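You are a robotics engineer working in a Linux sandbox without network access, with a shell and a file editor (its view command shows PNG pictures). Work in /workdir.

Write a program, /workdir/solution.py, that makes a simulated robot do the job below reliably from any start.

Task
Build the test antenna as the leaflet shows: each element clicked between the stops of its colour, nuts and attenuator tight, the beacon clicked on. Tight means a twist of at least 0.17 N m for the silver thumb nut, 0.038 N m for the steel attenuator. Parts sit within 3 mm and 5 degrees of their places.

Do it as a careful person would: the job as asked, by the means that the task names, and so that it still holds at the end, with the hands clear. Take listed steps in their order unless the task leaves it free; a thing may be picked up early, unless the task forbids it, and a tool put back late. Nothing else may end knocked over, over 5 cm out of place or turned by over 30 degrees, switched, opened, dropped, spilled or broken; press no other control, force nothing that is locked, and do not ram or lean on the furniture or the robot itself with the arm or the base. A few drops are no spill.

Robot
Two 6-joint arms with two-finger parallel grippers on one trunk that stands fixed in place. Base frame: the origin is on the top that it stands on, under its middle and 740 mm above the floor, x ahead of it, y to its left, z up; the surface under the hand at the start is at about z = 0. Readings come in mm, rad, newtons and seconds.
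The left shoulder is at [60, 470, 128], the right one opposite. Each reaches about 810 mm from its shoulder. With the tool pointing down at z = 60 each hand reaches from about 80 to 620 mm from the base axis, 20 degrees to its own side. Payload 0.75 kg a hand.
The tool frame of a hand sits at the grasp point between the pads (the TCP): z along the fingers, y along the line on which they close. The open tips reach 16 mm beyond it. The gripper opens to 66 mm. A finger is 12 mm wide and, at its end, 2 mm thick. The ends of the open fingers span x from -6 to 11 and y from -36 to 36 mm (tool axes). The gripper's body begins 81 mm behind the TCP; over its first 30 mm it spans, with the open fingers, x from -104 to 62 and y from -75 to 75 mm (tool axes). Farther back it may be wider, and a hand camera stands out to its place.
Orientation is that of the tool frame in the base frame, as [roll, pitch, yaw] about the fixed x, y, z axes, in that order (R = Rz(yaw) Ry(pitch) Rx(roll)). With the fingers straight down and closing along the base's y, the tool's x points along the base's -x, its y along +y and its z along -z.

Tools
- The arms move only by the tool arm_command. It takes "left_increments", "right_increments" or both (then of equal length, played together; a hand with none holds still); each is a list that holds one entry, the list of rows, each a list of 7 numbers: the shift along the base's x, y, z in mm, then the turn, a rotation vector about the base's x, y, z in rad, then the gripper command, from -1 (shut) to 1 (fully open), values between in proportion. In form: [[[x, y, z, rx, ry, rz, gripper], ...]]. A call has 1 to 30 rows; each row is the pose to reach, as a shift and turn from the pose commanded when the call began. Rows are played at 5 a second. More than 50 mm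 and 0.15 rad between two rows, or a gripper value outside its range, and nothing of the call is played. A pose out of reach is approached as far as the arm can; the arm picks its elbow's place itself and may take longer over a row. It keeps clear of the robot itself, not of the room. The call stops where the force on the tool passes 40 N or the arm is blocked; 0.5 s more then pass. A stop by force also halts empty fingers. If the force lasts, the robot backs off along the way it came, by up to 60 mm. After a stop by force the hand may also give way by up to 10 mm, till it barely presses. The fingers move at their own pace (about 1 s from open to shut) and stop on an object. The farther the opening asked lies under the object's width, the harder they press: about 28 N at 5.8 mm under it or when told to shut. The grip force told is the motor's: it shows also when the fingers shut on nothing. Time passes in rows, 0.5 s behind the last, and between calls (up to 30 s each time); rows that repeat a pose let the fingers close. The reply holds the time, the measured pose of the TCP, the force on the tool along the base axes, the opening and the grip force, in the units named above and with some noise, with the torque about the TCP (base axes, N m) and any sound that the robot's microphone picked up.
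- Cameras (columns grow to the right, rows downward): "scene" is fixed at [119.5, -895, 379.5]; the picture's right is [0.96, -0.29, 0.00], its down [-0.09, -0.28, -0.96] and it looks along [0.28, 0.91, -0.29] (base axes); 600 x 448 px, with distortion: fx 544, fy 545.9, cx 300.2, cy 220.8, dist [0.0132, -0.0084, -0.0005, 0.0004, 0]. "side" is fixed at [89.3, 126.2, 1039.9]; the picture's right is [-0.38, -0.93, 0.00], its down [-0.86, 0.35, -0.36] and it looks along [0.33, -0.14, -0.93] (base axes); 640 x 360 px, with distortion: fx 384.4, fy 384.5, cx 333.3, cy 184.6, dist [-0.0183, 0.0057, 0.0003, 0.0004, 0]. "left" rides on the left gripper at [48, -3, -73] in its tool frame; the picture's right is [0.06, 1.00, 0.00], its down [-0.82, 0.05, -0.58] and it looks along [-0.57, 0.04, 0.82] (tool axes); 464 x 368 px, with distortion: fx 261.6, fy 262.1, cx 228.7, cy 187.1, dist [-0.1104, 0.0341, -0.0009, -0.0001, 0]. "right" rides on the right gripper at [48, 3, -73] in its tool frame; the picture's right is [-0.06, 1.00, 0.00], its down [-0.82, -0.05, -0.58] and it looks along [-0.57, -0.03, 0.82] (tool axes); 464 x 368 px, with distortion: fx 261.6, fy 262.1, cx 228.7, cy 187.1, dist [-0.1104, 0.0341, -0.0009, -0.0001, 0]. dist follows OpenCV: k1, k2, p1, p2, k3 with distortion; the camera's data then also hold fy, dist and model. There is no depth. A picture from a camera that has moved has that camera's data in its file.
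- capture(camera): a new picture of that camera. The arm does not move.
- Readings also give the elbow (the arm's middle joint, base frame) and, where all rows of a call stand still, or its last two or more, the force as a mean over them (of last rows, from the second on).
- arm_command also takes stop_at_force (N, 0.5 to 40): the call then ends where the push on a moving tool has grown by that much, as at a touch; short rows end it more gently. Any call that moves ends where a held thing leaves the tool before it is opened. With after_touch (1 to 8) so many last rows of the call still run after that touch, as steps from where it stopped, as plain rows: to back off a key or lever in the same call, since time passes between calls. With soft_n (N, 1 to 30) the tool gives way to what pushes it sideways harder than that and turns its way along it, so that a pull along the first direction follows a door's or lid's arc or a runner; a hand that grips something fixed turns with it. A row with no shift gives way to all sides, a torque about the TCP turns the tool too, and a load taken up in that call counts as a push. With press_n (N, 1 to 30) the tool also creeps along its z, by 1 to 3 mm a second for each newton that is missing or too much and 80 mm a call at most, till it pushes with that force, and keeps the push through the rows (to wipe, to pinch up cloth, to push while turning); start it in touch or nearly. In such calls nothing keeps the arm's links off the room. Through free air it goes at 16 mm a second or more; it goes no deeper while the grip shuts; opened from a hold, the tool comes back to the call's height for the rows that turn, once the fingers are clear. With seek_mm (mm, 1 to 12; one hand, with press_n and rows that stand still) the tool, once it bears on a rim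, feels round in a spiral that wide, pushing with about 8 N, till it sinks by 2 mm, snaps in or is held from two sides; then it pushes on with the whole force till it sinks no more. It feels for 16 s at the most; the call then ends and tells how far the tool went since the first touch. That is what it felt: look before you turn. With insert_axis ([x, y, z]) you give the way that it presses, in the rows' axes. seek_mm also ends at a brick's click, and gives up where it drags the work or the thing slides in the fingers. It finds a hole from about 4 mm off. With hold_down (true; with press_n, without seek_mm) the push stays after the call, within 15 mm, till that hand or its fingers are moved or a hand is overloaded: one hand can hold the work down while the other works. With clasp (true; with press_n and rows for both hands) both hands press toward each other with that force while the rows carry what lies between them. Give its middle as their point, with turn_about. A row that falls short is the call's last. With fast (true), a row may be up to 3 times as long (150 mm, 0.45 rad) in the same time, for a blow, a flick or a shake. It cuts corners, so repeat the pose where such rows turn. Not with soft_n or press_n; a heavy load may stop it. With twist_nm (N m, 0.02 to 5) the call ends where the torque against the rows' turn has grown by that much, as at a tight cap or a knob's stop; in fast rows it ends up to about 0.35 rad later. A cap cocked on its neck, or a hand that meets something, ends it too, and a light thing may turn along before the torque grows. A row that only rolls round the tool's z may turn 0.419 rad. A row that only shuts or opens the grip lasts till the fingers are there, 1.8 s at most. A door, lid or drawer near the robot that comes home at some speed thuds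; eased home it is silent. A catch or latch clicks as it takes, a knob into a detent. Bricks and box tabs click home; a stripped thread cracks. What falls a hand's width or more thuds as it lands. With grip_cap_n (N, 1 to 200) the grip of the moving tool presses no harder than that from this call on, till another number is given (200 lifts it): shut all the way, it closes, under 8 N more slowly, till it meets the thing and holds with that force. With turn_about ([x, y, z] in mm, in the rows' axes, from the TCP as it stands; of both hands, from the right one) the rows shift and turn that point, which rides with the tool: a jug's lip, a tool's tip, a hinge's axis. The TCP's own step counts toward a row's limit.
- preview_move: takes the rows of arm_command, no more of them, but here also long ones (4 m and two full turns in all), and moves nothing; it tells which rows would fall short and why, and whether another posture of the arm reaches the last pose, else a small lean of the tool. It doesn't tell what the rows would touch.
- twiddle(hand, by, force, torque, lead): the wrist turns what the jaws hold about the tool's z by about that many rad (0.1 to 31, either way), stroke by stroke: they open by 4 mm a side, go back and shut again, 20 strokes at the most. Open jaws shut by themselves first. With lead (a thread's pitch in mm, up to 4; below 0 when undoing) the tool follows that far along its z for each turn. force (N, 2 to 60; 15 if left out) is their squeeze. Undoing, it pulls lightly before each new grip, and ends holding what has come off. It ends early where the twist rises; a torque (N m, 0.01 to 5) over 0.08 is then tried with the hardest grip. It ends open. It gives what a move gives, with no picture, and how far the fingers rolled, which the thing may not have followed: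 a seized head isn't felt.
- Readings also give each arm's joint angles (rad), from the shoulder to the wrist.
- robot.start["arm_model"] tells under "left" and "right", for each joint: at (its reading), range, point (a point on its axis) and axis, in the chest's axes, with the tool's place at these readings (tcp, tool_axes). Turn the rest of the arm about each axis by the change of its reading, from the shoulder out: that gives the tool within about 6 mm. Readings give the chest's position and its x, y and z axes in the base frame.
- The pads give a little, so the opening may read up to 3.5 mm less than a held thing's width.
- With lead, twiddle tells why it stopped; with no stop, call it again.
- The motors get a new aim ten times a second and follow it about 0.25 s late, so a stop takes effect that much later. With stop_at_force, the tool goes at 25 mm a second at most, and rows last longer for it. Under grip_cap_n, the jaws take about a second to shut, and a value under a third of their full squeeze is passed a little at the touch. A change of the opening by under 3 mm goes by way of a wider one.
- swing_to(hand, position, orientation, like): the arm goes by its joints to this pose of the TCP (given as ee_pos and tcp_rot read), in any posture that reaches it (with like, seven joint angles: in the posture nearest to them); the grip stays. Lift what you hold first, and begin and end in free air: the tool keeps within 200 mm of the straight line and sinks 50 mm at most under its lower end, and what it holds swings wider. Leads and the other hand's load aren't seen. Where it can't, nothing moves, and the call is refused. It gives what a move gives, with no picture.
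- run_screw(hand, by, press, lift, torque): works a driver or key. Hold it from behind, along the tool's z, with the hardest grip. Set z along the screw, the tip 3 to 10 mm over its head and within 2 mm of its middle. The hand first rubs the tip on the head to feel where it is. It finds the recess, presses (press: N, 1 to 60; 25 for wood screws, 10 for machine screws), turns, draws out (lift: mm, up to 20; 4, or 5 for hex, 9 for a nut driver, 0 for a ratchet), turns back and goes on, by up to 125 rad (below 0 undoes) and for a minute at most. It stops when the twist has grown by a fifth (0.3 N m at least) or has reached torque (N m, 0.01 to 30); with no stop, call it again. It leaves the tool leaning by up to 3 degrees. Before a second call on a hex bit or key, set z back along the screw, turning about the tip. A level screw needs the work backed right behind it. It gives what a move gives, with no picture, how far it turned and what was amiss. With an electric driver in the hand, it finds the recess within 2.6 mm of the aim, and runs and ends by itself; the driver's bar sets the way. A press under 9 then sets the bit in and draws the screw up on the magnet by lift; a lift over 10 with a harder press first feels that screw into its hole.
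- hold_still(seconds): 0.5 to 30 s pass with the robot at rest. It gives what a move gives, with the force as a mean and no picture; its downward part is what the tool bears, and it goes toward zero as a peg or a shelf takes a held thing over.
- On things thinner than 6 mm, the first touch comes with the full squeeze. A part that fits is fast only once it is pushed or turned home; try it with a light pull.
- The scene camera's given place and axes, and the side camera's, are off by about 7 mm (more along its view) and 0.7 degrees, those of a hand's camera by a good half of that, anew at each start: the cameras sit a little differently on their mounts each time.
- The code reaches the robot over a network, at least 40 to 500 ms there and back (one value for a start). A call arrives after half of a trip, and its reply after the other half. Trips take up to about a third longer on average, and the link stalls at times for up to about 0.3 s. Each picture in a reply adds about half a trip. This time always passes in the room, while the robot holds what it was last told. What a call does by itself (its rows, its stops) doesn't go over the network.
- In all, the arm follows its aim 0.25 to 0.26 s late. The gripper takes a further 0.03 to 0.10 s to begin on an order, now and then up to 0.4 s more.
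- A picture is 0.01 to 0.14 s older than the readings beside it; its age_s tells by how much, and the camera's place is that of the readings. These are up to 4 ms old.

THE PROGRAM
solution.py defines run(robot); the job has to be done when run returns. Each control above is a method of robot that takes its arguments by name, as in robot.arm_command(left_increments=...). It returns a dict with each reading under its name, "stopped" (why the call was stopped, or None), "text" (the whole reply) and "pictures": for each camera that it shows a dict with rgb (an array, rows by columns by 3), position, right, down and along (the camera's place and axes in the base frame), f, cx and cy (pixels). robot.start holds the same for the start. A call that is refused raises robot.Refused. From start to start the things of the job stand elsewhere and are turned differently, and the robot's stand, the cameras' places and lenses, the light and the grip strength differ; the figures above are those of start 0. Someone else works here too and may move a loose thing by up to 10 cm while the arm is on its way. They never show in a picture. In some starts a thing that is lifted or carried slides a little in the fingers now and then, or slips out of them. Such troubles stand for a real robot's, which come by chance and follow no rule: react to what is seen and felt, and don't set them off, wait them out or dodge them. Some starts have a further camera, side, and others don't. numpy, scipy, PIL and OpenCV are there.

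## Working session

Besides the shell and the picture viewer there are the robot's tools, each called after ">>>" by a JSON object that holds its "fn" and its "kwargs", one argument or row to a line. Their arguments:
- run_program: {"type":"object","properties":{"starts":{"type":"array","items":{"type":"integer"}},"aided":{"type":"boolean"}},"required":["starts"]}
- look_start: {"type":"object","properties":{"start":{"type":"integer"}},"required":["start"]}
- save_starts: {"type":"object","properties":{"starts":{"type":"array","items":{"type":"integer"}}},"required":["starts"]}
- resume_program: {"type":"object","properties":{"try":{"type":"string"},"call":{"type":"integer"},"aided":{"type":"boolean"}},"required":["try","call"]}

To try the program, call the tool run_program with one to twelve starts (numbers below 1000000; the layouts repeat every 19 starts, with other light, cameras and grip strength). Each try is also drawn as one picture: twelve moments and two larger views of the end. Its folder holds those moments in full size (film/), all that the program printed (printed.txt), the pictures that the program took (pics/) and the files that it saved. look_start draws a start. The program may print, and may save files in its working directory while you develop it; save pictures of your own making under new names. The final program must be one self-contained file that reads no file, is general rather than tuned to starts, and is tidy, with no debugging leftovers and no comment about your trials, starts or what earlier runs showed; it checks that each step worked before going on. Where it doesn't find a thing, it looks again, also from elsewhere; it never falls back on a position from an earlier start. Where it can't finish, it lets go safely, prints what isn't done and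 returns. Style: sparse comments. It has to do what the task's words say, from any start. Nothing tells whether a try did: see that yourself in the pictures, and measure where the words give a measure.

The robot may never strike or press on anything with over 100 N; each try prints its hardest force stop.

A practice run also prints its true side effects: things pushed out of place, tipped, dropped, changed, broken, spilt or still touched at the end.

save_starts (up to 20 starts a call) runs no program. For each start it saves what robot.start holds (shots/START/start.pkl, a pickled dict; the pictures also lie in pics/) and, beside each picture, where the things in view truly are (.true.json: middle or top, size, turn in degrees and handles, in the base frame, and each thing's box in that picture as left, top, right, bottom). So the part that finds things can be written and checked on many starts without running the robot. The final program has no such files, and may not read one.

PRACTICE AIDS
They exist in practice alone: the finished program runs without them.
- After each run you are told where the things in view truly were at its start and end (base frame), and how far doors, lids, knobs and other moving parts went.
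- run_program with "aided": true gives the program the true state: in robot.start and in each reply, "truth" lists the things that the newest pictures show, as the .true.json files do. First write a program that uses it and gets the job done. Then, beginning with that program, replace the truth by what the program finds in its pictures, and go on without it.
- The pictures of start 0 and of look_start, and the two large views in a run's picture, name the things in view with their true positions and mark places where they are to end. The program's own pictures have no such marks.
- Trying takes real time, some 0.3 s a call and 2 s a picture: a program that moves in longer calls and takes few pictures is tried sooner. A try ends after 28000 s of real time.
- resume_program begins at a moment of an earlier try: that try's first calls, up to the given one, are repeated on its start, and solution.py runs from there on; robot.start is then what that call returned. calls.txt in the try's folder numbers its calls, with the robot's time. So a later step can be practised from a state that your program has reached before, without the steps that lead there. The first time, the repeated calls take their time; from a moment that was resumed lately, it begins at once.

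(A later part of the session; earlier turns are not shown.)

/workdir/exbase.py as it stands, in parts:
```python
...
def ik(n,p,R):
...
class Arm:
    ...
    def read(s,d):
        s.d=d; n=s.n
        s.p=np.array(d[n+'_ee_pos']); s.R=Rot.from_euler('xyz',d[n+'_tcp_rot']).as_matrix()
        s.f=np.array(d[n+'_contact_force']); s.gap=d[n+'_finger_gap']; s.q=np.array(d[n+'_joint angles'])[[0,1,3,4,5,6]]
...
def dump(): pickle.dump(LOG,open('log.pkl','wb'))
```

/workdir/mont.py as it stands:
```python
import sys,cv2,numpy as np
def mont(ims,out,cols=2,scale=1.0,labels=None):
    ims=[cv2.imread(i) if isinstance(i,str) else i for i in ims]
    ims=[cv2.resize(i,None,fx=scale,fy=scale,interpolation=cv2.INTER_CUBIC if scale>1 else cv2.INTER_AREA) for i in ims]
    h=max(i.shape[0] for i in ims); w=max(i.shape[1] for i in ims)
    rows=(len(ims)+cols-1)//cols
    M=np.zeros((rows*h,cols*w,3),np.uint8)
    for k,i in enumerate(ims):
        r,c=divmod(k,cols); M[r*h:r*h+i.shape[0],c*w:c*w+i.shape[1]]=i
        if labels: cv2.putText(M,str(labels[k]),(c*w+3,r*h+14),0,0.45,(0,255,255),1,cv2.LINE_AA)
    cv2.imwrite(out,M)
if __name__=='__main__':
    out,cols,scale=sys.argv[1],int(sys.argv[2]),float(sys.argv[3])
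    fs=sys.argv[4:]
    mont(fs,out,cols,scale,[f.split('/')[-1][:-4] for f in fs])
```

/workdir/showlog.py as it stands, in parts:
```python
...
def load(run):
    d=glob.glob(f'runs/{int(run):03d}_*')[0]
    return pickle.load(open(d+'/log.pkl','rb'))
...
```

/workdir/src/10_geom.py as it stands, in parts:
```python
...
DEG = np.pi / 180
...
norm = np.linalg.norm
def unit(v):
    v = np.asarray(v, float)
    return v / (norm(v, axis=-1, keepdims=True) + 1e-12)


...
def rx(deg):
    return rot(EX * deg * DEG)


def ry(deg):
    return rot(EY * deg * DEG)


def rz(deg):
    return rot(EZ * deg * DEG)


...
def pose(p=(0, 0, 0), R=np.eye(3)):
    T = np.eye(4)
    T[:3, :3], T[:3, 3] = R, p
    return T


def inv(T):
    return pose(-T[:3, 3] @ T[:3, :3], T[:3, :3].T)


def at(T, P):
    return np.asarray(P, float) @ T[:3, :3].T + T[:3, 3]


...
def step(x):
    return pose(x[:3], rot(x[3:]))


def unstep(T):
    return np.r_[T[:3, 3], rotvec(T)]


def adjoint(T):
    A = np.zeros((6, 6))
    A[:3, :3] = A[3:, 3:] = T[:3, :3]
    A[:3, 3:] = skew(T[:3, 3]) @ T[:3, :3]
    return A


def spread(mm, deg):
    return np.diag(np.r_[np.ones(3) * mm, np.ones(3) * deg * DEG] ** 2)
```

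View /workdir/v/a.png

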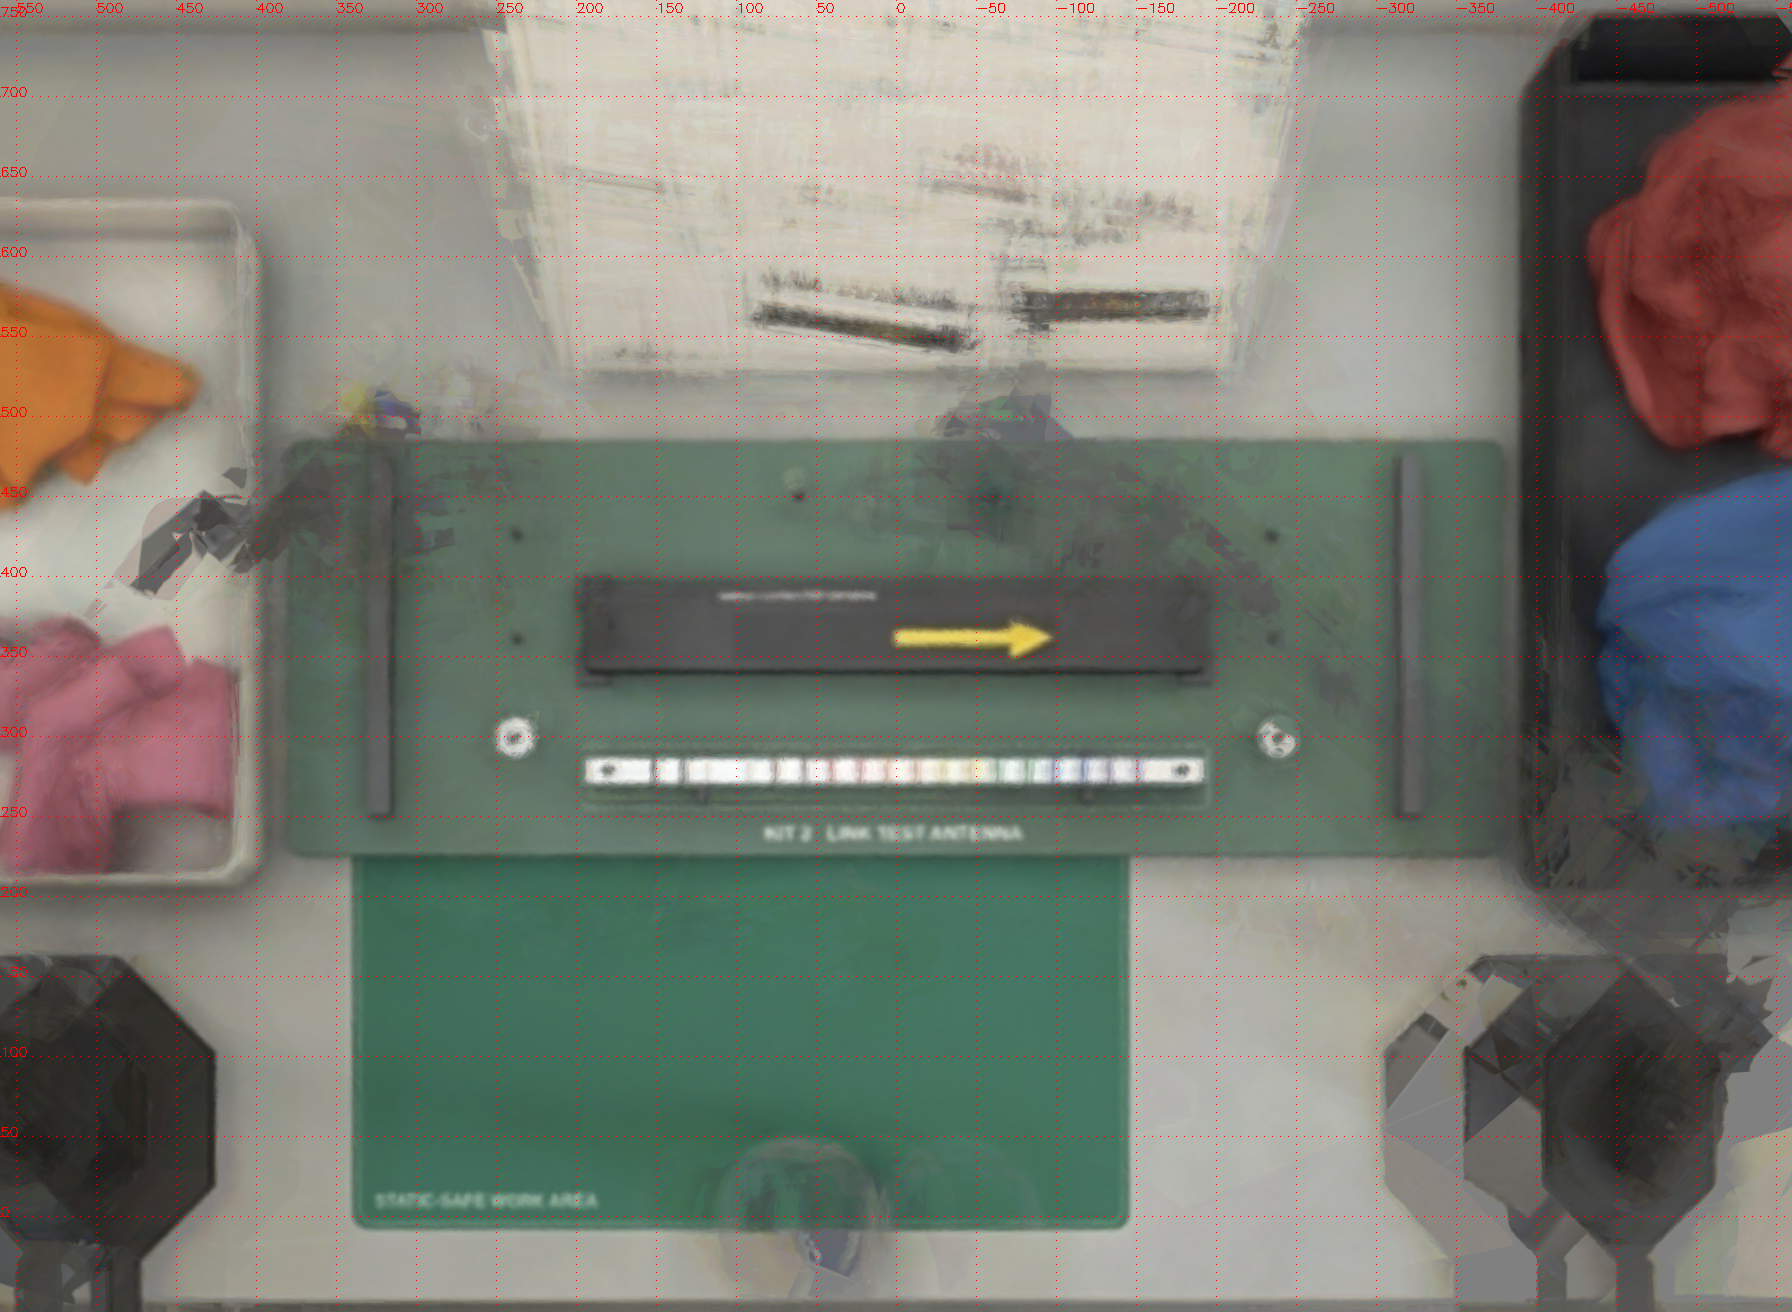

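```bash
cd /workdir; cat > src/20_shape.py <<'E'
# ---------------------------------------------------------------- solids


def box(x, y, z):
    sides = [(-s, s) if np.isscalar(s) else s for s in (x, y, z)]
    return np.array(list(itertools.product(*sides)), float)


def lathe(*profile, n=20):
    a = (np.arange(n) + 0.5) * 2 * np.pi / n
    k = 2 / (1 + np.cos(np.pi / n)) if n > 6 else 1
    return np.concatenate([np.c_[k * r * np.cos(a), k * r * np.sin(a), np.full(n, z)] for r, z in profile])


def drum(r, z0, z1, n=20):
    return lathe((r, z0), (r, z1), n=n)


def slab(x, y, z, r):
    return np.concatenate([drum(r, *z, n=16) + c for c in box(x - r, y - r, (0,))])


class Shape:
    """A union of convex solids, each given as (vertices, material), with points along its edges and faces."""

    def __init__(self, solids, spacing=2.0):
        self.solids = [v for v, _ in solids]
        self.material = np.array([MATERIALS.index(m) for _, m in solids])
        planes, edges, faces = [], [], []
        rng = np.random.default_rng(0)
        for k, V in enumerate(self.solids):
            hull = ConvexHull(V)
            eq = hull.equations
            planes.append(eq[np.unique(eq.round(4) + 0.0, axis=0, return_index=True)[1]])
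            gap = min(spacing, max(1.5, np.ptp(V, axis=0).max() / 15))
            for i, m in itertools.product(range(len(eq)), range(3)):
                j = hull.neighbors[i, m]
                if j > i and eq[i, :3] @ eq[j, :3] < 0.9999:
                    a, b = V[np.delete(hull.simplices[i], m)]
                    n = max(1, round(norm(b - a) / gap)) if norm(b - a) > 0.5 else 0
                    edges += [[*(a + (b - a) * (s + 0.5) / n), *((b - a) / n), *eq[i, :3], *eq[j, :3], k]
                              for s in range(n)]
            tri = V[hull.simplices]
            area = norm(np.cross(tri[:, 1] - tri[:, 0], tri[:, 2] - tri[:, 0]), axis=1) / 2
            i = rng.choice(len(tri), int(area.sum() / (1.6 * spacing) ** 2) + 1, p=area / area.sum())
            points = np.einsum("nk,nkd->nd", rng.dirichlet([1, 1, 1], len(i)), tri[i])
            faces.append(np.c_[points, eq[i, :3], np.full(len(i), k)])
        self.first = np.cumsum([0] + [len(p) for p in planes[:-1]])
        self.planes = np.concatenate(planes).astype("f4")
        E, F = np.array(edges), np.concatenate(faces)
        E = E[self.real(E[:, :3], E[:, 6:9], E[:, 9:12], E[:, 12].astype(int))]
        F = F[self.distance(F[:, :3] + 0.02 * F[:, 3:6]) > 0]
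        self.points, self.along, self.n1, self.n2 = np.split(E[:, :12], 4, axis=1)
        self.owner = E[:, 12].astype(int)
        self.sharp = (self.n1 * self.n2).sum(1) < 0.8
        self.skin, self.skin_normal, self.skin_material = F[:, :3], F[:, 3:6], self.material[F[:, 6].astype(int)]
        V = np.concatenate(self.solids)
        self.hull = V[ConvexHull(V).vertices]

    def distances(self, P):
        return np.maximum.reduceat(P.astype("f4") @ self.planes[:, :3].T + self.planes[:, 3], self.first, axis=-1)

    def distance(self, P):
        return self.distances(P).min(-1)

    def real(self, P, n1, n2, owner):
        """Drops edges that are buried or lie in a flat face of one material."""
        same = self.material[None] == self.material[owner, None]
        a, b = [((self.distances(P + 0.3 * unit(m - n * (m * n).sum(1)[:, None]) - 0.01 * n) < 0) & same).any(1)
                for m, n in ((n1, n2), (n2, n1))]
        return (a == b) & (self.distance(P + 0.03 * (n1 + n2) + 0.0) > -0.1) & np.any(
            [self.distance(P + 0.03 * n - 0.01 * m) > 0 for m, n in ((n1, n2), (n2, n1))], axis=0)

    def hits(self, eye, P):
        """Where each solid is first met on the way from the eye (0) to each point (1)."""
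        a = self.planes[:, :3] @ eye.astype("f4") + self.planes[:, 3]
        b = self.planes[:, :3] @ (P - eye).astype("f4").T
        t = -a[:, None] / np.where(b == 0, 1e-9, b)
        enter = np.maximum.reduceat(np.where(b < 0, t, 0), self.first)
        leave = np.minimum.reduceat(np.where(b < 0, np.inf, t), self.first)
        return np.where(enter < leave - 1e-4, enter, np.inf)

    def hides(self, eye, P):
        return self.hits(eye, P).min(0, initial=np.inf) < 1 - 0.3 / norm(P - eye, axis=1)

    def facing(self, eye):
        f1, f2 = [((eye - self.points) * n).sum(1) > 0 for n in (self.n1, self.n2)]
        i = np.flatnonzero((f1 != f2) | (f1 & self.sharp))
        return i, (f1 != f2)[i]


E
cat > src/30_view.py <<'E'
# ---------------------------------------------------------------- pictures


def tones(rgb):
    """Log brightness and two log colour ratios."""
    L = np.log(rgb + np.float32(0.06))
    return np.stack([np.log(rgb.max(-1) + np.float32(0.06)), L[..., 0] - L[..., 1], L[..., 2] - L[..., 1]], -1)


def likeness(tone, material):
    lo, hi, a, b, along, across = np.moveaxis(PALETTE[material], -1, 0)
    size = np.hypot(a, b) + 1e-6
    da, db = tone[..., 1] - a, tone[..., 2] - b
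    off = np.maximum(np.maximum(lo - tone[..., 0], tone[..., 0] - hi), 0) / 0.15
    d = off ** 2 + ((da * a + db * b) / size / along) ** 2 + ((db * a - da * b) / size / across) ** 2
    return 1 / (1 + (d / 3) ** 2)


def sample(image, uv):
    flat = np.clip(uv, -9, 9999).astype("f4").reshape(-1, 2)
    rows = np.pad(flat, ((0, 1024 - len(flat) % 1024), (0, 0))).reshape(-1, 1024, 2)
    out = cv2.remap(image, rows, None, cv2.INTER_LINEAR, borderMode=cv2.BORDER_REPLICATE)
    return out.reshape((-1,) + image.shape[2:])[:len(flat)].reshape(uv.shape[:-1] + image.shape[2:])


class View:
    """A picture, its camera's pose T, and what is known to stand in the way."""

    def __init__(self, picture, T, white):
        self.raw, self.T = picture["rgb"], T
        self.focal = np.array([picture["f"], picture.get("fy", picture["f"])])
        self.middle = np.array([picture["cx"], picture["cy"]]) + PIXEL_SHIFT
        self.dist = np.array(picture.get("dist", np.zeros(5)), float)
        self.free = np.zeros(self.raw.shape[:2], np.uint8)
        self.free[3:-3, 3:-3] = 1
        self.screens = []
        self.balance(white)

    def balance(self, white):
        rgb = self.raw.astype("f4")
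        burnt = np.clip((rgb.min(-1, keepdims=True) - 215) / 35, 0, 1)
        rgb /= np.float32(white)
        self.rgb = rgb + burnt * (rgb.mean(-1, keepdims=True) - rgb)

    def project(self, X):
        z = np.maximum(X[..., 2], 1)
        x, y = np.clip(X[..., 0] / z, -2, 2), np.clip(X[..., 1] / z, -2, 2)
        k1, k2, p1, p2 = self.dist[:4]
        r = x * x + y * y
        k = 1 + r * (k1 + k2 * r) + 2 * (p1 * y + p2 * x)
        return np.stack([x * k + p2 * r, y * k + p1 * r], -1) * self.focal + self.middle

    def pixel(self, P):
        return self.project(at(inv(self.T), P))

    def rays(self, uv):
        xy = ((np.array(uv, float) - self.middle) / self.focal).reshape(-1, 1, 2)
        xy = cv2.undistortPoints(xy, np.eye(3), self.dist)[:, 0]
        return unit(np.c_[xy, np.ones(len(xy))]) @ self.T[:3, :3].T

    def ground(self, uv, z):
        d = self.rays(uv)
        return self.T[:3, 3] + d * ((z - self.T[2, 3]) / np.minimum(d[:, 2], -0.01))[:, None]

    def sees(self, P):
        ok = sample(self.free, self.pixel(P)) > 0
        for shape, T in self.screens:
            Ti = inv(T)
            ok[ok] = ~shape.hides(at(Ti, self.T[:3, 3]), at(Ti, P[ok]))
        return ok

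    def outline(self, shape, T):
        """The visible edge points: index, whether on a solid's outline, pixel, outward normal, length."""
        C = inv(self.T) @ T
        eye = inv(C)[:3, 3]
        i, rim = shape.facing(eye)
        ok = self.sees(at(T, shape.points[i]))
        ok[ok] = ~shape.hides(eye, shape.points[i[ok]])
        i, rim = i[ok], rim[ok]
        P = shape.points[i]
        uv, ahead, out = self.project(at(C, [P, P + 0.1 * shape.along[i], P + 0.1 * (shape.n1[i] + shape.n2[i])]))
        normal = unit(ahead - uv)[:, ::-1] * [1, -1]
        normal *= np.where(((out - uv) * normal).sum(1) < 0, -1, 1)[:, None]
        return i, rim, uv, normal, 10 * norm(ahead - uv, axis=1)

    def match(self, shape, T, reach):
        """For each edge point: the best edges nearby (offset, strength) and how it shifts with the pose."""
        i, rim, uv, normal, length = self.outline(shape, T)
        stride = 0.5 if reach < 6 else 1.0
        pad, half = int(2 / stride), int(1 / stride)
        s = np.arange(-int(reach / stride) - pad, int(reach / stride) + pad + 1) * stride
        line = uv[:, None] + s[:, None] * normal[:, None]
        side = (normal[:, ::-1] * [1, -1] * np.clip(length / 3, 0.5, 2)[:, None])[:, None]
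        rgb = sample(self.rgb, np.stack([line - side, line, line + side])).mean(0)
        like = likeness(tones(rgb), shape.material[shape.owner[i], None])
        slope = norm(np.roll(rgb, -half, 1) ** EDGE_GAMMA - np.roll(rgb, half, 1) ** EDGE_GAMMA, axis=2)
        before, after = np.roll(slope, 1, 1), np.roll(slope, -1, 1)
        inner = np.maximum(np.roll(like, pad, 1), np.roll(like, half, 1))
        outer = np.roll(like, -pad, 1)
        contrast = slope / (EDGE_GAMMA * (rgb.mean(2) + 0.15) ** (EDGE_GAMMA - 0.5))
        strength = contrast ** 2 / (contrast ** 2 + 0.07 ** 2) * (0.1 + 0.9 * inner)
        strength *= np.where(rim[:, None], 1 - 0.6 * outer, 0.1 + 0.6 * outer)
        strength *= (slope > before) & (slope >= after) & (abs(s) <= reach) & (sample(self.free, line) > 0)
        offset = s + 0.5 * stride * (after - before) / np.maximum(2 * slope - before - after, 1e-6)
        best = np.argsort(-strength, 1)[:, :3]
        strength, offset = np.take_along_axis(strength, best, 1), np.take_along_axis(offset, best, 1)
        P = shape.points[i]
        moved = self.project(at(inv(self.T) @ T, P + 0.1 * np.eye(3)[:, None]))
        g = 10 * ((moved - uv) * normal).sum(2).T
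        return dict(index=i, offset=np.where(strength > 0, offset, 99), strength=strength, rim=rim,
                    weight=np.minimum(length, 6) / 6, J=np.c_[g, np.cross(P, g)])


def assign(m, shift, sigma):
    r = m["offset"] - shift[:, None]
    w = m["strength"] * np.exp(-0.5 * (r / sigma) ** 2)
    total = w.sum(1)
    return (w * r).sum(1) / (total + 1e-9), m["weight"] * total / (total + 0.25)


def fit(views, shape, T0, cov, reaches=(8, 3), start=None):
    """Fits a shape's pose to the edges in the views; cov is that of T0, in its own axes.

    Gives the pose, the information gained, and the share of the outline that was found."""
    prior = np.linalg.inv(cov)
    T = T0 if start is None else start
    for reach in reaches:
        found = [v.match(shape, T, reach) for v in views]
        m = {key: np.concatenate([f[key] for f in found]) for key in found[0]}
        J, x, off = m["J"], np.zeros(6), unstep(inv(T0) @ T)
        for sigma in np.geomspace(reach / 2, max(0.6, reach / 8), 6):
            r, w = assign(m, J @ x, sigma)
            w = w / (0.8 * sigma) ** 2
            gained = J.T * w @ J
            x += np.linalg.solve(gained + prior, J.T @ (w * r) - prior @ (off + x))
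        T = T @ step(x)
    hit = (m["strength"] * np.exp(-0.5 * (m["offset"] - (J @ x)[:, None]) ** 2)).max(1, initial=0)
    w = m["weight"] * np.where(m["rim"], 1, 0.3)
    return T, gained, float(np.minimum(hit / 0.4, 1) @ w / (w.sum() + 1))


E
cat > models.py <<'E'
PIXEL_SHIFT=0.0; EDGE_GAMMA=1.0
COLOURS={
 'table':(-.25,.3,.001,0,.05,.05),'board':(-.65,-.25,-.22,-.15,.08,.05),'mat':(-.8,-.3,-.55,-.22,.15,.07),'dark':(-1.9,-.6,.001,0,.06,.06),
 'black':(-2.5,-.8,.001,0,.08,.08),'metal':(-.55,.6,-.03,-.03,.07,.05),'white':(-.3,.6,.001,0,.05,.05),'cream':(-.35,.6,.02,-.08,.06,.05),'paper':(-.1,.6,.02,-.05,.05,.05),'steel':(-.7,.6,-.02,-.1,.08,.06),
 'yellow':(-.6,.6,.15,-1.1,.45,.1),'red':(-1,.5,1.2,0,.4,.15),'orange':(-.8,.5,.65,-.8,.3,.15),'brown':(-1.4,-.3,.4,-.35,.2,.1),'green':(-1,.3,-1,-.65,.3,.1),
 'blue':(-1,.4,-.7,.55,.3,.15),'purple':(-1,.3,.45,.8,.25,.15),'teal':(-1,.2,-.8,.05,.3,.1),'gold':(-1,.5,.15,-.8,.3,.1),'copper':(-.8,.5,.5,-.6,.3,.15),'hole':(-2.5,-.5,.001,0,.2,.2)}
MATERIALS=list(COLOURS); PALETTE=np.array(list(COLOURS.values()),'f4')
P=dict(bx=355,bw=130,bl=380,ry=318,rw=7,rx=360,rl=113,rh=16,px=365,pw=28,pl=193,ph=20,sy=178,sr=2.7,sr2=3,st=105,kx=33,ky=198,kh=12,kl=177,kw=12,
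  mx=-7,my0=-145,my1=340,mz=.3,ax=357,a0=0,a1=-70,a2=-98,aw=5,ah=12,gr=2.5,gh=13,gy=95,ty=120,tw=3,tl=15,lx=530,ly=207,lz=2,la=30,
  e_sy=12,e_gy=7,e_gx=7,e_z1=1,e_z0=-6,e_ly=8,e_ly2=10,e_lz=-12,e_lx=7,e_rz=-2.5,e_rr=2,
  d_y=12,d_y2=12,d_z1=10,d_z0=-9.5,d_zm=-3,d_hr=5.2,d_hz=12.5,d_cr=3.1,d_r0=-3,d_r1=5,d_rr=1.2,
  p_h=3.5,b_h=3.5,n_h=3.2,n_r=12.2,o_h=3.5,o_y=178,s_w=1,s_g=8.5,s_d=12.5,s_h=9.5,s_y=7.5,
  a_r=6.5,a_z=8,a_b0=-5,a_b1=3,a_pr=2.8,a_nr=6.5,a_nz=-10,c_r=10,c_z0=8,c_z1=34,c_pr=5,
  **{f's{i}':v for i,v in enumerate([-142,-110,-75,-41,-7,27,61,97,132])})
ORDER=['black','white','brown','red','orange','yellow','green','blue','purple']
class NS:
    def __init__(s,d): s.__dict__.update(d)
def bench(P):
    p=NS(P)
    S=[(slab(p.bw,p.bl,(0,8),10)+[p.bx,0,0],'board'),(slab(150,(p.my1-p.my0)/2,(0,.3),10)+[p.mx+150,(p.my0+p.my1)/2,0],'mat'),
       (slab(p.pw,p.pl,(8,p.ph),4)+[p.px,0,0],'dark'),(box((p.ax-p.aw,p.ax+p.aw),(p.a1,p.a0),(p.ph-1,p.ph+.2)),'yellow'),
       (np.r_[box((p.ax-p.ah,p.ax+p.ah),(p.a1,),(p.ph-1,p.ph+.2)),box((p.ax,),(p.a2,),(p.ph-1,p.ph+.2))],'yellow'),
       (box((0,2),p.ly,(0,330))@ry(p.la).T+[p.lx,0,p.lz],'paper')]
    for s in (-1,1):
        S+=[(box(p.rl,p.rw,(8,p.rh))+[p.rx,s*p.ry,0],'dark'),(box(p.tl,p.tw,(8,15))+[273,s*p.ty,0],'dark'),
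            (drum(p.sr,p.ph,p.st-13,12)+[p.px,s*p.sy,0],'steel'),(lathe((p.sr2,p.st-13),(p.sr2,p.st-2),(p.sr2-1.5,p.st),n=12)+[p.px,s*p.sy,0],'metal')]
        S+=[(drum(p.gr,8,p.gh,12)+[x,s*y,0],'dark') for x,y in ((295,236),(360,236),(425,236),(450,p.gy))]
        for t in (-1,1):
            S+=[(box((t*p.pw,t*p.kx),(s*p.kl,s*p.ky),(8,p.kh))+[p.px,0,0],'dark'),(box((t*p.kw,t*p.kx),(s*p.pl,s*p.ky),(8,p.kh))+[p.px,0,0],'dark')]
    return S
def legs(p,x,y,z,m): return [(np.r_[box(x,(s*p.e_ly,s*y),(z+16+p.e_lz,z+16+p.e_z0)),box(x,(s*p.e_ly2,s*y),(z,))],m) for s in (-1,1)]
def part(P,name):
    p=NS(P); c=name.split()[0]
    if 'ector' in name:
        L=dict(zip(ORDER,[68,62,55,54,53,52,51,50,49]))[c]/2
        return [(box(p.e_gx,p.e_gy,(p.e_z1,16)),c),(box(7,p.e_sy,(p.e_z0,p.e_z1)),c),(drum(p.e_rr,-L,L,12)@rx(90).T+[0,0,p.e_rz],'metal')]+legs(p,p.e_lx,p.e_sy,-16,c)
    if 'dipole' in name:
        return [(box(11,p.d_y,(-3.5+p.e_z0,p.d_zm)),c),(box(11,p.d_y2,(p.d_zm,p.d_z1)),c),(drum(p.d_hr,p.d_z1,p.d_hz,12),'gold'),(drum(p.d_cr,p.d_hz,19.5,12),'gold'),
          (np.r_[box(p.d_rr,27,(p.d_r0,p.d_r1)),box(p.d_rr,31,((p.d_r0+p.d_r1)/2,))],'copper')]+legs(p,11,p.d_y,-19.5,c)
    if 'post' in name: return [(drum(10,-23,23),'black'),(drum(p.p_h,-23.1,23.1,12),'hole')]
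    if 'bush' in name: return [(drum(12,-6,6,28),'cream'),(drum(p.b_h,-6.1,6.1,12),'hole')]
    if 'nut' in name: return [(drum(p.n_r,-7,7,28),'metal'),(drum(p.n_h,-7.1,7.1,12),'hole')]
    if 'atten' in name: return [(drum(p.a_nr,-17,p.a_nz),'steel'),(drum(p.a_r,p.a_nz,p.a_z),'steel'),(drum(p.a_r+.1,p.a_b0,p.a_b1),'red'),(drum(p.a_pr,p.a_z,17,12),'gold')]
    if 'beacon' in name: return [(drum(p.c_r,p.c_z0,p.c_z1),'teal'),(drum(p.c_pr,0,p.c_z0),'gold')]
    if 'boom' in name:
        return [(box(190,7.5,(-9.5,5.5)),'metal')]+[(drum(p.o_h,-9.6,5.6,12)+[s*p.o_y,0,0],'hole') for s in (-1,1)]+[
          (box(p.s_w,p.s_y,(5.5,p.s_h))+[P[f's{i}']+s*(p.s_d if i==1 else p.s_g),0,0],c) for i,c in enumerate(ORDER) for s in (-1,1)]
E
cat > dev0.py <<'E'
import os; os.environ['OMP_NUM_THREADS']=os.environ['OPENBLAS_NUM_THREADS']='1'
import pickle,sys,time,json
for f in ('src/10_geom.py','src/20_shape.py','src/30_view.py','models.py'): exec(open(f).read())
if os.path.exists('P.json'): P.update(json.load(open('P.json')))
from mont import mont
from exbase import ik
np.set_printoptions(precision=2, suppress=True, linewidth=200)
Y0=[-60,40,-110,-60,-60,-10,-60,-60,40,40,-60,-60,-10,40,40,-60,-110,-110,-110]
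def fk(n,q):
    s=-1 if n=='left' else 1; q=q/DEG
    R=rz(s*q[0])@ry(q[1]); p=np.array([60,-470*s,128.])+R@[59.5,0,300]
    R=R@ry(q[2]); p=p+R@[0,0,300]
    R=R@rz(s*q[3])@ry(q[4])@rz(s*q[5])
    return pose(p+R@[0,0,199.9],R)
def pics(r): return [dict(l,key=(r,i),y0=Y0[int(r.split('start')[1])%19]) for i,l in enumerate([l for l in pickle.load(open(f'runs/{r}/log.pkl','rb')) if l['kind']=='pic'])]
def white(L):
    X=np.concatenate([l['pic']['rgb'][::6,::6].reshape(-1,3) for l in L]).astype(float)
    X=X[(X.min(1)>90)&(X.min(1)>.8*X.max(1))&(X[:,1]<1.04*(X[:,0]+X[:,2])/2)&(X.max(1)<250)]
    return np.median(X,0)
def mkview(l,T,w):
    v=View(l['pic'],T,w); d=(v.rgb.max(2)<.27).astype('u1'); d[:105]=0
    d=cv2.morphologyEx(d,cv2.MORPH_OPEN,np.ones((9,9))); n,lab=cv2.connectedComponents(d)
    v.free[cv2.dilate(np.isin(lab,list(set(lab[-1])-{0})).astype('u1'),np.ones((21,21)))>0]=0
    return v
def draw(v,items,sc=2):
    im=cv2.resize(v.raw[...,::-1],None,fx=sc,fy=sc,interpolation=cv2.INTER_CUBIC)
    for sh,T in items:
        i,rim,uv,n,ln=v.outline(sh,T)
        for u,r in zip(uv,rim): cv2.circle(im,tuple((((u+.5)*sc-.5)*8).round().astype(int)),7,(255,0,255) if r else (255,255,0),-1,cv2.LINE_AA,3)
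    return im
E
cat > cal0.py <<'E'
from dev0 import *
from scipy.optimize import least_squares
t=time.time();B=Shape(bench(P),6);print(len(B.points),len(B.skin),len(B.planes),time.time()-t)
G=np.array([(x,y,0) for x in range(60,520,12) for y in range(-380,381,12)],float); h=B.hits(np.array([300,0,9000.]),G-[0,0,1]); k=h.argmin(0); hit=np.isfinite(h.min(0))
G[hit,2]=9000-9001*h.min(0)[hit]; gm=hit&(k<2)
out={}
for runs in (['006_start1','005_start1'],['006_start18'],['006_start23'],['006_start101']):
  LL=sum(map(pics,runs),[])
  for h in ('left','right'):
    L=[l for l in LL if l['hand']==h]; w=white(L); K=pose([0,L[0]['y0'],0])
    p=L[0]['pic']; M=step(unstep(inv(pose(L[0]['p'],L[0]['R']))@pose(p['position'],np.c_[p['right'],p['down'],p['along']])))
    for l in L:
        l['q']=ik(h,l['p'],l['R']); l['v']=v=mkview(l,None,w); tn=tones(v.rgb); l['g']=np.clip((-tn[...,1]-tn[...,2]-.1)/.15,0,1)*v.free
    cam=lambda x,l: inv(K)@fk(h,l['q']+x[:6]*DEG)@M@step(np.r_[x[6:9],x[9:12]*DEG])
    x=np.zeros(12)
    for s in (12,6,3):
        for l in L[:14]:
            l['b']=cv2.GaussianBlur(l['g'],(0,0),s)/(1e-3+cv2.GaussianBlur(l['v'].free.astype('f4'),(0,0),s)); l['v'].T=cam(x,l); l['ok']=l['v'].sees(G)
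        def f(x):
            return np.concatenate([sample(l['b'],l['v'].project(at(inv(cam(x,l)),G[l['ok']])))-gm[l['ok']] for l in L[:14]]+[x/np.array([4]*9+[3]*3)])
        def J(x): return np.stack([(f(x+e*.3)-f(x-e*.3))/.6 for e in np.eye(12)],1)
        x=least_squares(f,x,J,max_nfev=15).x
    print(runs[0],h,w,x,np.mean(f(x)**2).round(3))
    for l in L:
        v=l['v']; v.T=cam(x,l); A=adjoint(v.T)
        T,H,sc=fit([v],B,np.eye(4),A@spread(4,1.5)@A.T,(14,8,4)); v.T=inv(T)@v.T; out[l['key']]=dict(T=v.T,w=w,M=M)
    if runs[0]=='006_start23' and h=='left': mont([draw(l['v'],[(B,np.eye(4))],1.3) for l in [L[i] for i in (0,2,6,7,8,12)]],'v/a.png',3)
pickle.dump(out,open('cams0.pkl','wb'))
E
time python3 cal0.py
```

```text
4088 10496 335 0.23892760276794434
006_start1 left [188. 178. 165.] [ 0.9  -0.29  1.22 -0.71 -2.67  1.24  3.04 -5.38 -2.09 -0.58  1.   -1.25] 0.22
006_start1 right [181. 174. 162.] [ 0.1   0.37  0.48 -1.01  0.14  0.47  0.1   1.21  0.99  0.84  0.57 -0.66] 0.151
006_start18 left [180. 184. 176.] [ 0.01  1.56 -1.47 -1.32  2.03  1.83 -3.08 -1.66 -4.7  -0.28 -0.17  1.38] 0.205
006_start18 right [195. 197. 188.] [-0.54 -0.65  0.93  1.78 -0.68 -0.    1.17 -2.78 -6.11 -0.05  0.68 -1.82] 0.179
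006_start23 left [186. 174. 157.] [ 0.97  1.05 -0.33 -3.35  0.22  0.54 -1.29  3.73 -2.49 -0.2  -0.9   1.69] 0.202
006_start23 right [199. 201. 191.] [-1.22  0.19  1.23  1.77  0.63  1.7   4.18  2.8  -2.69  0.1  -0.39 -0.24] 0.184
006_start101 left [207. 200. 179.] [-1.63  0.93 -0.02  2.71  2.2  -0.94  0.36  5.55 -9.88  0.34 -1.02  1.66] 0.237
006_start101 right [109. 115. 114.] [ 0.29 -1.01  0.64  2.67 -2.61 -1.05 -0.42 -0.88  3.34 -0.54  0.25 -1.  ] 0.248
real	0m45.274s
user	0m43.200s
sys	0m0.496s
```

View /workdir/v/a.png

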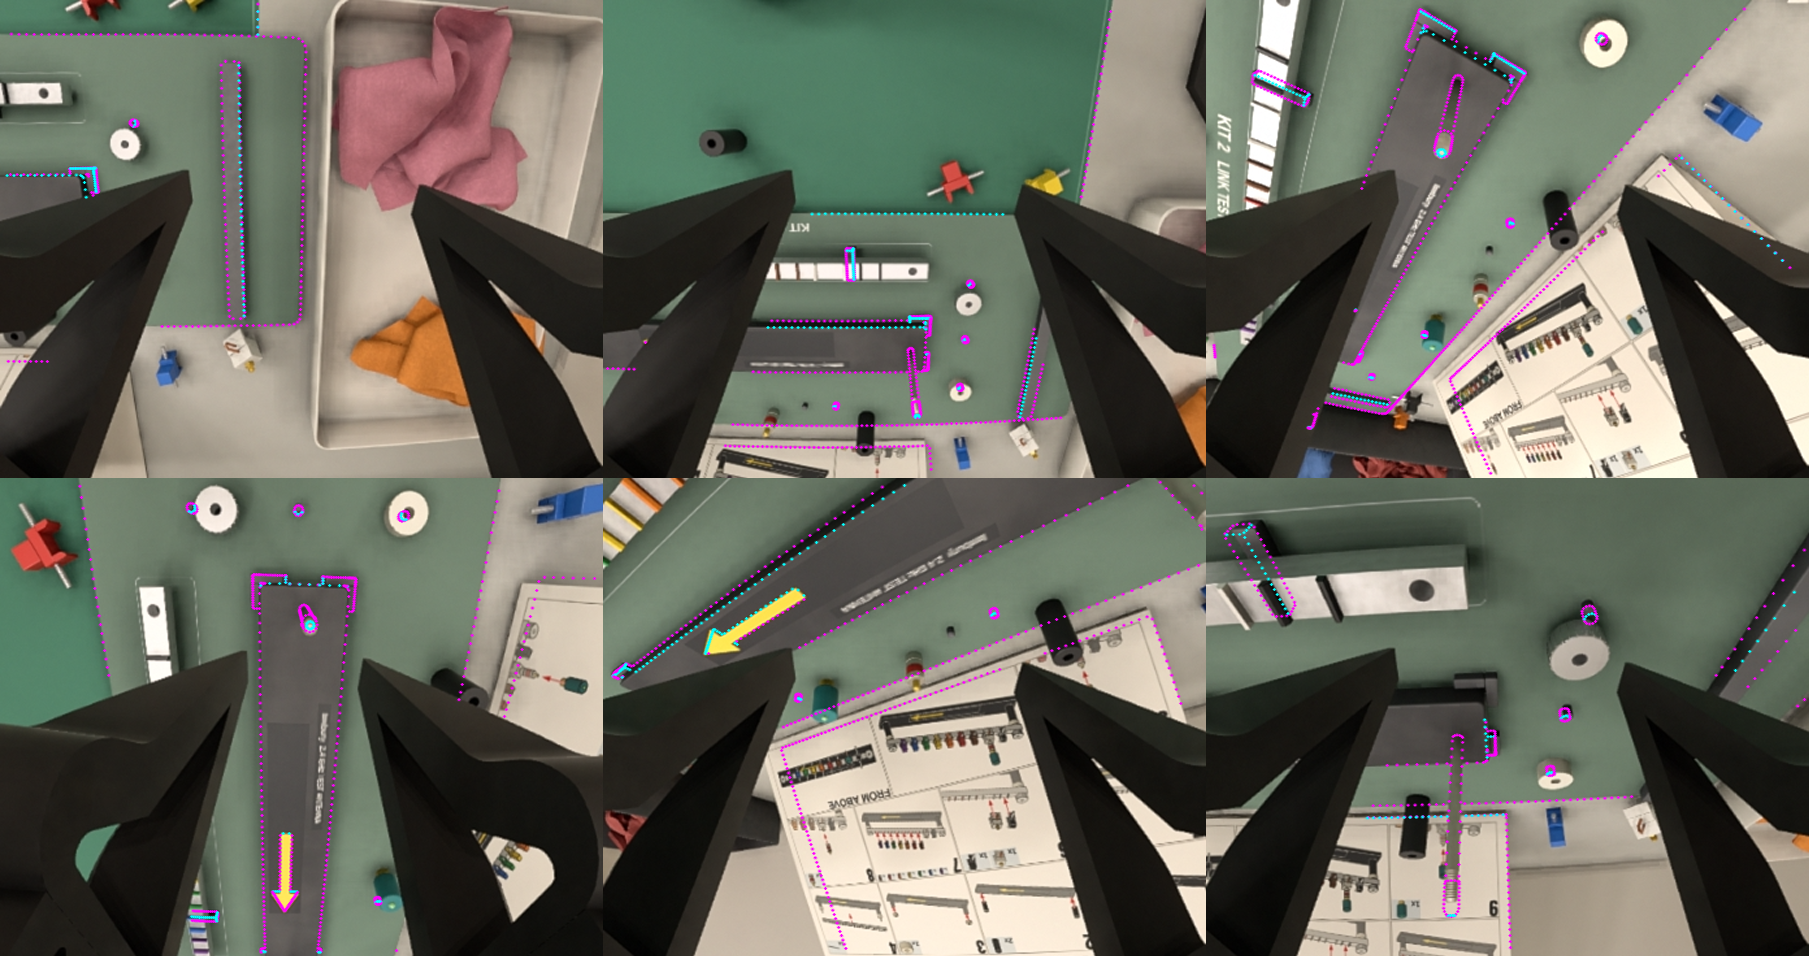

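```bash
cd /workdir; sed -i 's/gy=95/gy=60/; s/lx=530,/lx=524,/' models.py; cat > ba.py <<'E'
from dev0 import *
cams=pickle.load(open('cams1.pkl' if os.path.exists('cams1.pkl') else 'cams0.pkl','rb'))
groups=(['006_start1','005_start1'],['006_start18'],['006_start23'],['006_start101'])
B=Shape(bench(P),6)
V=[];objs=cams.get('objs',{})
for gi,runs in enumerate(groups):
    LL=sum(map(pics,runs),[])
    for h in ('left','right'):
        L=[l for l in LL if l['hand']==h]; cs=[]
        for l in L:
            v=l['v']=mkview(l,cams[l['key']]['T'],[185,185,185]); X=B.skin[(B.skin_material==1)&(B.skin_normal[:,2]>.9)]; X=X[v.sees(X)]
            cs.append(sample(v.raw,v.pixel(X)))
        w=np.median(np.concatenate(cs),0)/[.5,.65,.55]
        for l in L: l['v']=mkview(l,l['v'].T,w); l['g']=gi; cams[l['key']]['w']=w
    for l in LL:
        for t in l['truth']:
            k=(gi,t['name'],tuple(np.round(t['centre'][:2],-1)))
            if not t['tilt'] and k not in objs: T=pose(np.array(t['centre'])-[0,l['y0'],-.5*('oom' in k[1])+.5*('dip' in k[1])],rz(t['yaw'])); objs[k]=[T,T,.3]
    V+=LL
objs.setdefault((0,'teal beacon',0),[pose([450,-60,8])]*2+[1])
if not any(k[0]==0 and 'att' in k[1] for k in objs): objs[(0,'steel attenuator',0)]=[pose([450,60,25])]*2+[1]
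names=list(P); ok=list(objs); n0=len(names); n1=n0+6*len(ok); N=n1+6*len(V)
build=lambda P,n: bench(P) if n=='bench' else part(P,n)
for reach in eval(sys.argv[1]):
    SH={n:Shape(build(P,n),6 if n=='bench' else 3 if 'oom' in n else 1.5) for n in {k[1] for k in ok}|{'bench'}}; DP={}
    for n,s in SH.items():
        D=np.zeros((len(s.points),3,n0),'f4'); A=np.linalg.pinv(np.stack([s.n1,s.n2],1))
        for j,k in enumerate(names):
            for o,(Vv,_) in enumerate(build({**P,k:P[k]+.01},n)):
                if np.array_equal(Vv,s.solids[o]): continue
                i=np.flatnonzero(s.owner==o)
                if k=='la': D[i,:,j]=np.cross(EY*DEG,s.points[i]-[P['lx'],0,P['lz']]); continue
                d=np.stack([((nn[i]@Vv.T).max(1)-(nn[i]@s.solids[o].T).max(1))/.01 for nn in (s.n1,s.n2)],1)
                D[i,:,j]=np.einsum('nij,nj->ni',A[i],d)
        DP[n]=D
    M=[];col={}
    for vi,l in enumerate(V):
        v=l['v']; its=[(SH[k[1]],objs[k][0],j,k[1]) for j,k in enumerate(ok) if k[0]==l['g'] and (sample(v.free,v.pixel(at(objs[k][0],SH[k[1]].skin)))>0).any()]+[(SH['bench'],np.eye(4),None,'bench')]
        for s,T,j,n in its:
            v.screens=[(a,b) for a,b,c,_ in its if c!=j and (j is None or c is None or 'oom' in _)]
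            m=v.match(s,T,reach)
            if len(m['index'])<5: continue
            Jp=np.einsum('ni,nij->nj',m['J'][:,:3],DP[n][m['index']]); c=list(np.flatnonzero(abs(Jp).sum(0)>0))
            Js=[Jp[:,c],-m['J']@adjoint(inv(T)@v.T)]; c+=list(range(n1+6*vi,n1+6*vi+6))
            if j is not None: Js.append(m['J']); c+=list(range(n0+6*j,n0+6*j+6))
            M.append((m,np.concatenate(Js,1),np.array(c)))
            eye=at(inv(T),v.T[:3,3]); i=np.flatnonzero((unit(eye-s.skin)*s.skin_normal).sum(1)>.3)[::3 if j is None else 1]; i=i[v.sees(at(T,s.skin[i]))]; i=i[~s.hides(eye,s.skin[i])]
            tn=tones(sample(v.rgb,v.pixel(at(T,s.skin[i]))))
            for mm in set(s.skin_material[i]): col.setdefault(MATERIALS[mm]+('/'+n.split()[-1][:3] if MATERIALS[mm] in('metal','steel') else ''),[]).append(tn[s.skin_material[i]==mm])
    x=np.zeros(N); pr=np.r_[np.full(n0,1/2.**2),np.concatenate([np.array([objs[k][2]]*2+[.2,.002,.002,.01])**-2 for k in ok]),np.tile(np.array([3,3,3,.015,.015,.015])**-2.,len(V))]
    off=np.zeros(N); off[n0:n1]=np.concatenate([unstep(inv(objs[k][1])@objs[k][0]) for k in ok])
    for sg in np.geomspace(reach/2,max(.6,reach/8),5):
        H=np.diag(pr); b=-pr*(x+off); e=[]
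        for m,J,c in M:
            r,w=assign(m,J@x[c],sg); e.append((w@r**2,w.sum(),m['weight'].sum())); w=w/sg**2; H[np.ix_(c,c)]+=J.T*w@J; b[c]+=J.T@(w*r)
        x+=np.linalg.solve(H,b)
    e=np.sum(e,0); print(reach,'rms',np.sqrt(e[0]/e[1]).round(3),'inl',(e[1]/e[2]).round(3))
    for j,k in enumerate(names): P[k]+=x[j]
    for j,k in enumerate(ok): objs[k][0]=objs[k][0]@step(x[n0+6*j:n0+6*j+6])
    for vi,l in enumerate(V):
        s=slice(n1+6*vi,n1+6*vi+6); l['v'].T=l['v'].T@step(x[s]); cams[l['key']].update(T=l['v'].T,H=H[s,s])
print(' '.join(f'{k}={v:.2f}' for k,v in P.items())); json.dump(P,open('P.json','w'))
cams['objs']=objs; pickle.dump(cams,open('cams1.pkl','wb'))
if len(sys.argv)>2:
  for k,c in sorted(col.items()):
    c=np.concatenate(c); m=np.median(c[:,1:],0); u=unit(m); d=(c[:,1:]-m)@np.array([u,[-u[1],u[0]]]).T
    print(k,np.percentile(c[:,0],[7,50,95]),m,1.48*np.median(abs(d),0))
ims=[]
for l in V:
    if l['key'][0]=='005_start1' and l['key'][1] in (1,2,4,5,7,8,11,13,15,16,20,24):
        v=l['v']; v.screens=[]; ims.append(draw(v,[(SH[k[1]],objs[k][0]) for k in ok if k[0]==0]+[(SH['bench'],np.eye(4))],4)[220:700,690:1140][::-1,::-1].copy())
mont(ims,'v/a.png',4)
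E
time python3 ba.py "(8,6,5,4,3,3)" c
```

```text
8 rms 0.627 inl 0.414
6 rms 0.494 inl 0.41
5 rms 0.416 inl 0.415
4 rms 0.39 inl 0.422
3 rms 0.377 inl 0.43
3 rms 0.373 inl 0.432
bx=355.09 bw=129.98 bl=380.12 ry=320.27 rw=6.91 rx=361.05 rl=112.56 rh=17.45 px=365.50 pw=27.36 pl=191.80 ph=21.71 sy=176.25 sr=2.92 sr2=1.64 st=105.08 kx=33.83 ky=198.20 kh=12.80 kl=178.25 kw=14.21 mx=-9.31 my0=-145.14 my1=342.20 mz=0.30 ax=357.31 a0=0.11 a1=-72.01 a2=-98.00 aw=4.42 ah=13.23 gr=2.20 gh=14.73 gy=60.09 ty=120.27 tw=3.64 tl=16.69 lx=526.16 ly=203.25 lz=8.36 la=30.03 e_sy=11.30 e_gy=6.79 e_gx=6.77 e_z1=0.63 e_z0=-6.32 e_ly=7.70 e_ly2=10.00 e_lz=-12.00 e_lx=6.79 e_rz=-1.69 e_rr=1.15 d_y=11.29 d_y2=9.98 d_z1=10.25 d_z0=-9.50 d_zm=-1.57 d_hr=4.16 d_hz=16.01 d_cr=2.42 d_r0=-7.34 d_r1=0.06 d_rr=0.85 p_h=3.38 b_h=3.37 n_h=3.14 n_r=12.27 o_h=3.71 o_y=176.24 s_w=1.05 s_g=8.67 s_d=14.29 s_h=8.18 s_y=7.52 a_r=6.78 a_z=8.88 a_b0=-3.45 a_b1=3.91 a_pr=2.64 a_nr=1.11 a_nz=-9.96 c_r=10.67 c_z0=10.33 c_z1=35.21 c_pr=6.10 s0=-138.31 s1=-104.36 s2=-81.81 s3=-47.10 s4=-13.12 s5=20.93 s6=54.78 s7=105.97 s8=140.04
black [-1.92 -1.47 -0.5 ] [-0.09 -0.11] [0.06 0.04]
blue [-0.75 -0.31  0.12] [-0.5   0.39] [0.22 0.05]
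board [-0.6  -0.33 -0.18] [-0.24 -0.16] [0.01 0.01]
brown [-1.27 -0.78 -0.09] [ 0.22 -0.31] [0.19 0.06]
copper [-0.79 -0.45 -0.14] [ 0.14 -0.33] [0.17 0.08]
cream [-0.76  0.13  0.27] [-0.07 -0.11] [0.07 0.01]
dark [-1.32 -0.71 -0.38] [-0.08 -0.05] [0.01 0.01]
gold [-1.23 -0.26  0.11] [ 0.   -0.49] [0.22 0.07]
green [-0.81 -0.46  0.01] [-0.74 -0.55] [0.34 0.04]
hole [-2.57 -0.82 -0.16] [-0.07 -0.07] [0.02 0.04]
mat [-0.6  -0.33 -0.21] [-0.51 -0.21] [0.01 0.01]
metal/ben [-0.28 -0.01  0.24] [-0.06 -0.12] [0.02 0.01]
metal/boo [-0.7   0.02  0.27] [-0.08 -0.06] [0.1  0.02]
metal/dir [-0.42 -0.1   0.12] [-0.08 -0.07] [0.04 0.03]
metal/nut [-0.85 -0.02  0.23] [-0.08 -0.07] [0.09 0.02]
metal/ref [-0.61 -0.09  0.1 ] [-0.08 -0.06] [0.01 0.01]
orange [-0.85 -0.33  0.17] [ 0.4  -0.71] [0.3  0.07]
paper [-0.64  0.1   0.27] [-0.06 -0.1 ] [0.01 0.01]
purple [-1.17 -0.58 -0.04] [0.28 0.51] [0.19 0.04]
red [-0.87 -0.4   0.07] [ 0.76 -0.15] [0.3  0.05]
steel/att [-0.78 -0.45  0.04] [-0.08 -0.18] [0.05 0.07]
steel/ben [-0.99 -0.6  -0.29] [-0.12 -0.16] [0.06 0.03]
teal [-1.04 -0.75 -0.1 ] [-0.7  -0.08] [0.24 0.05]
white [-0.66 -0.2   0.19] [-0.09 -0.12] [0.04 0.02]
yellow [-0.53 -0.16  0.21] [ 0.03 -0.88] [0.38 0.03]
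real	1m2.711s
user	1m0.289s
sys	0m0.976s
```

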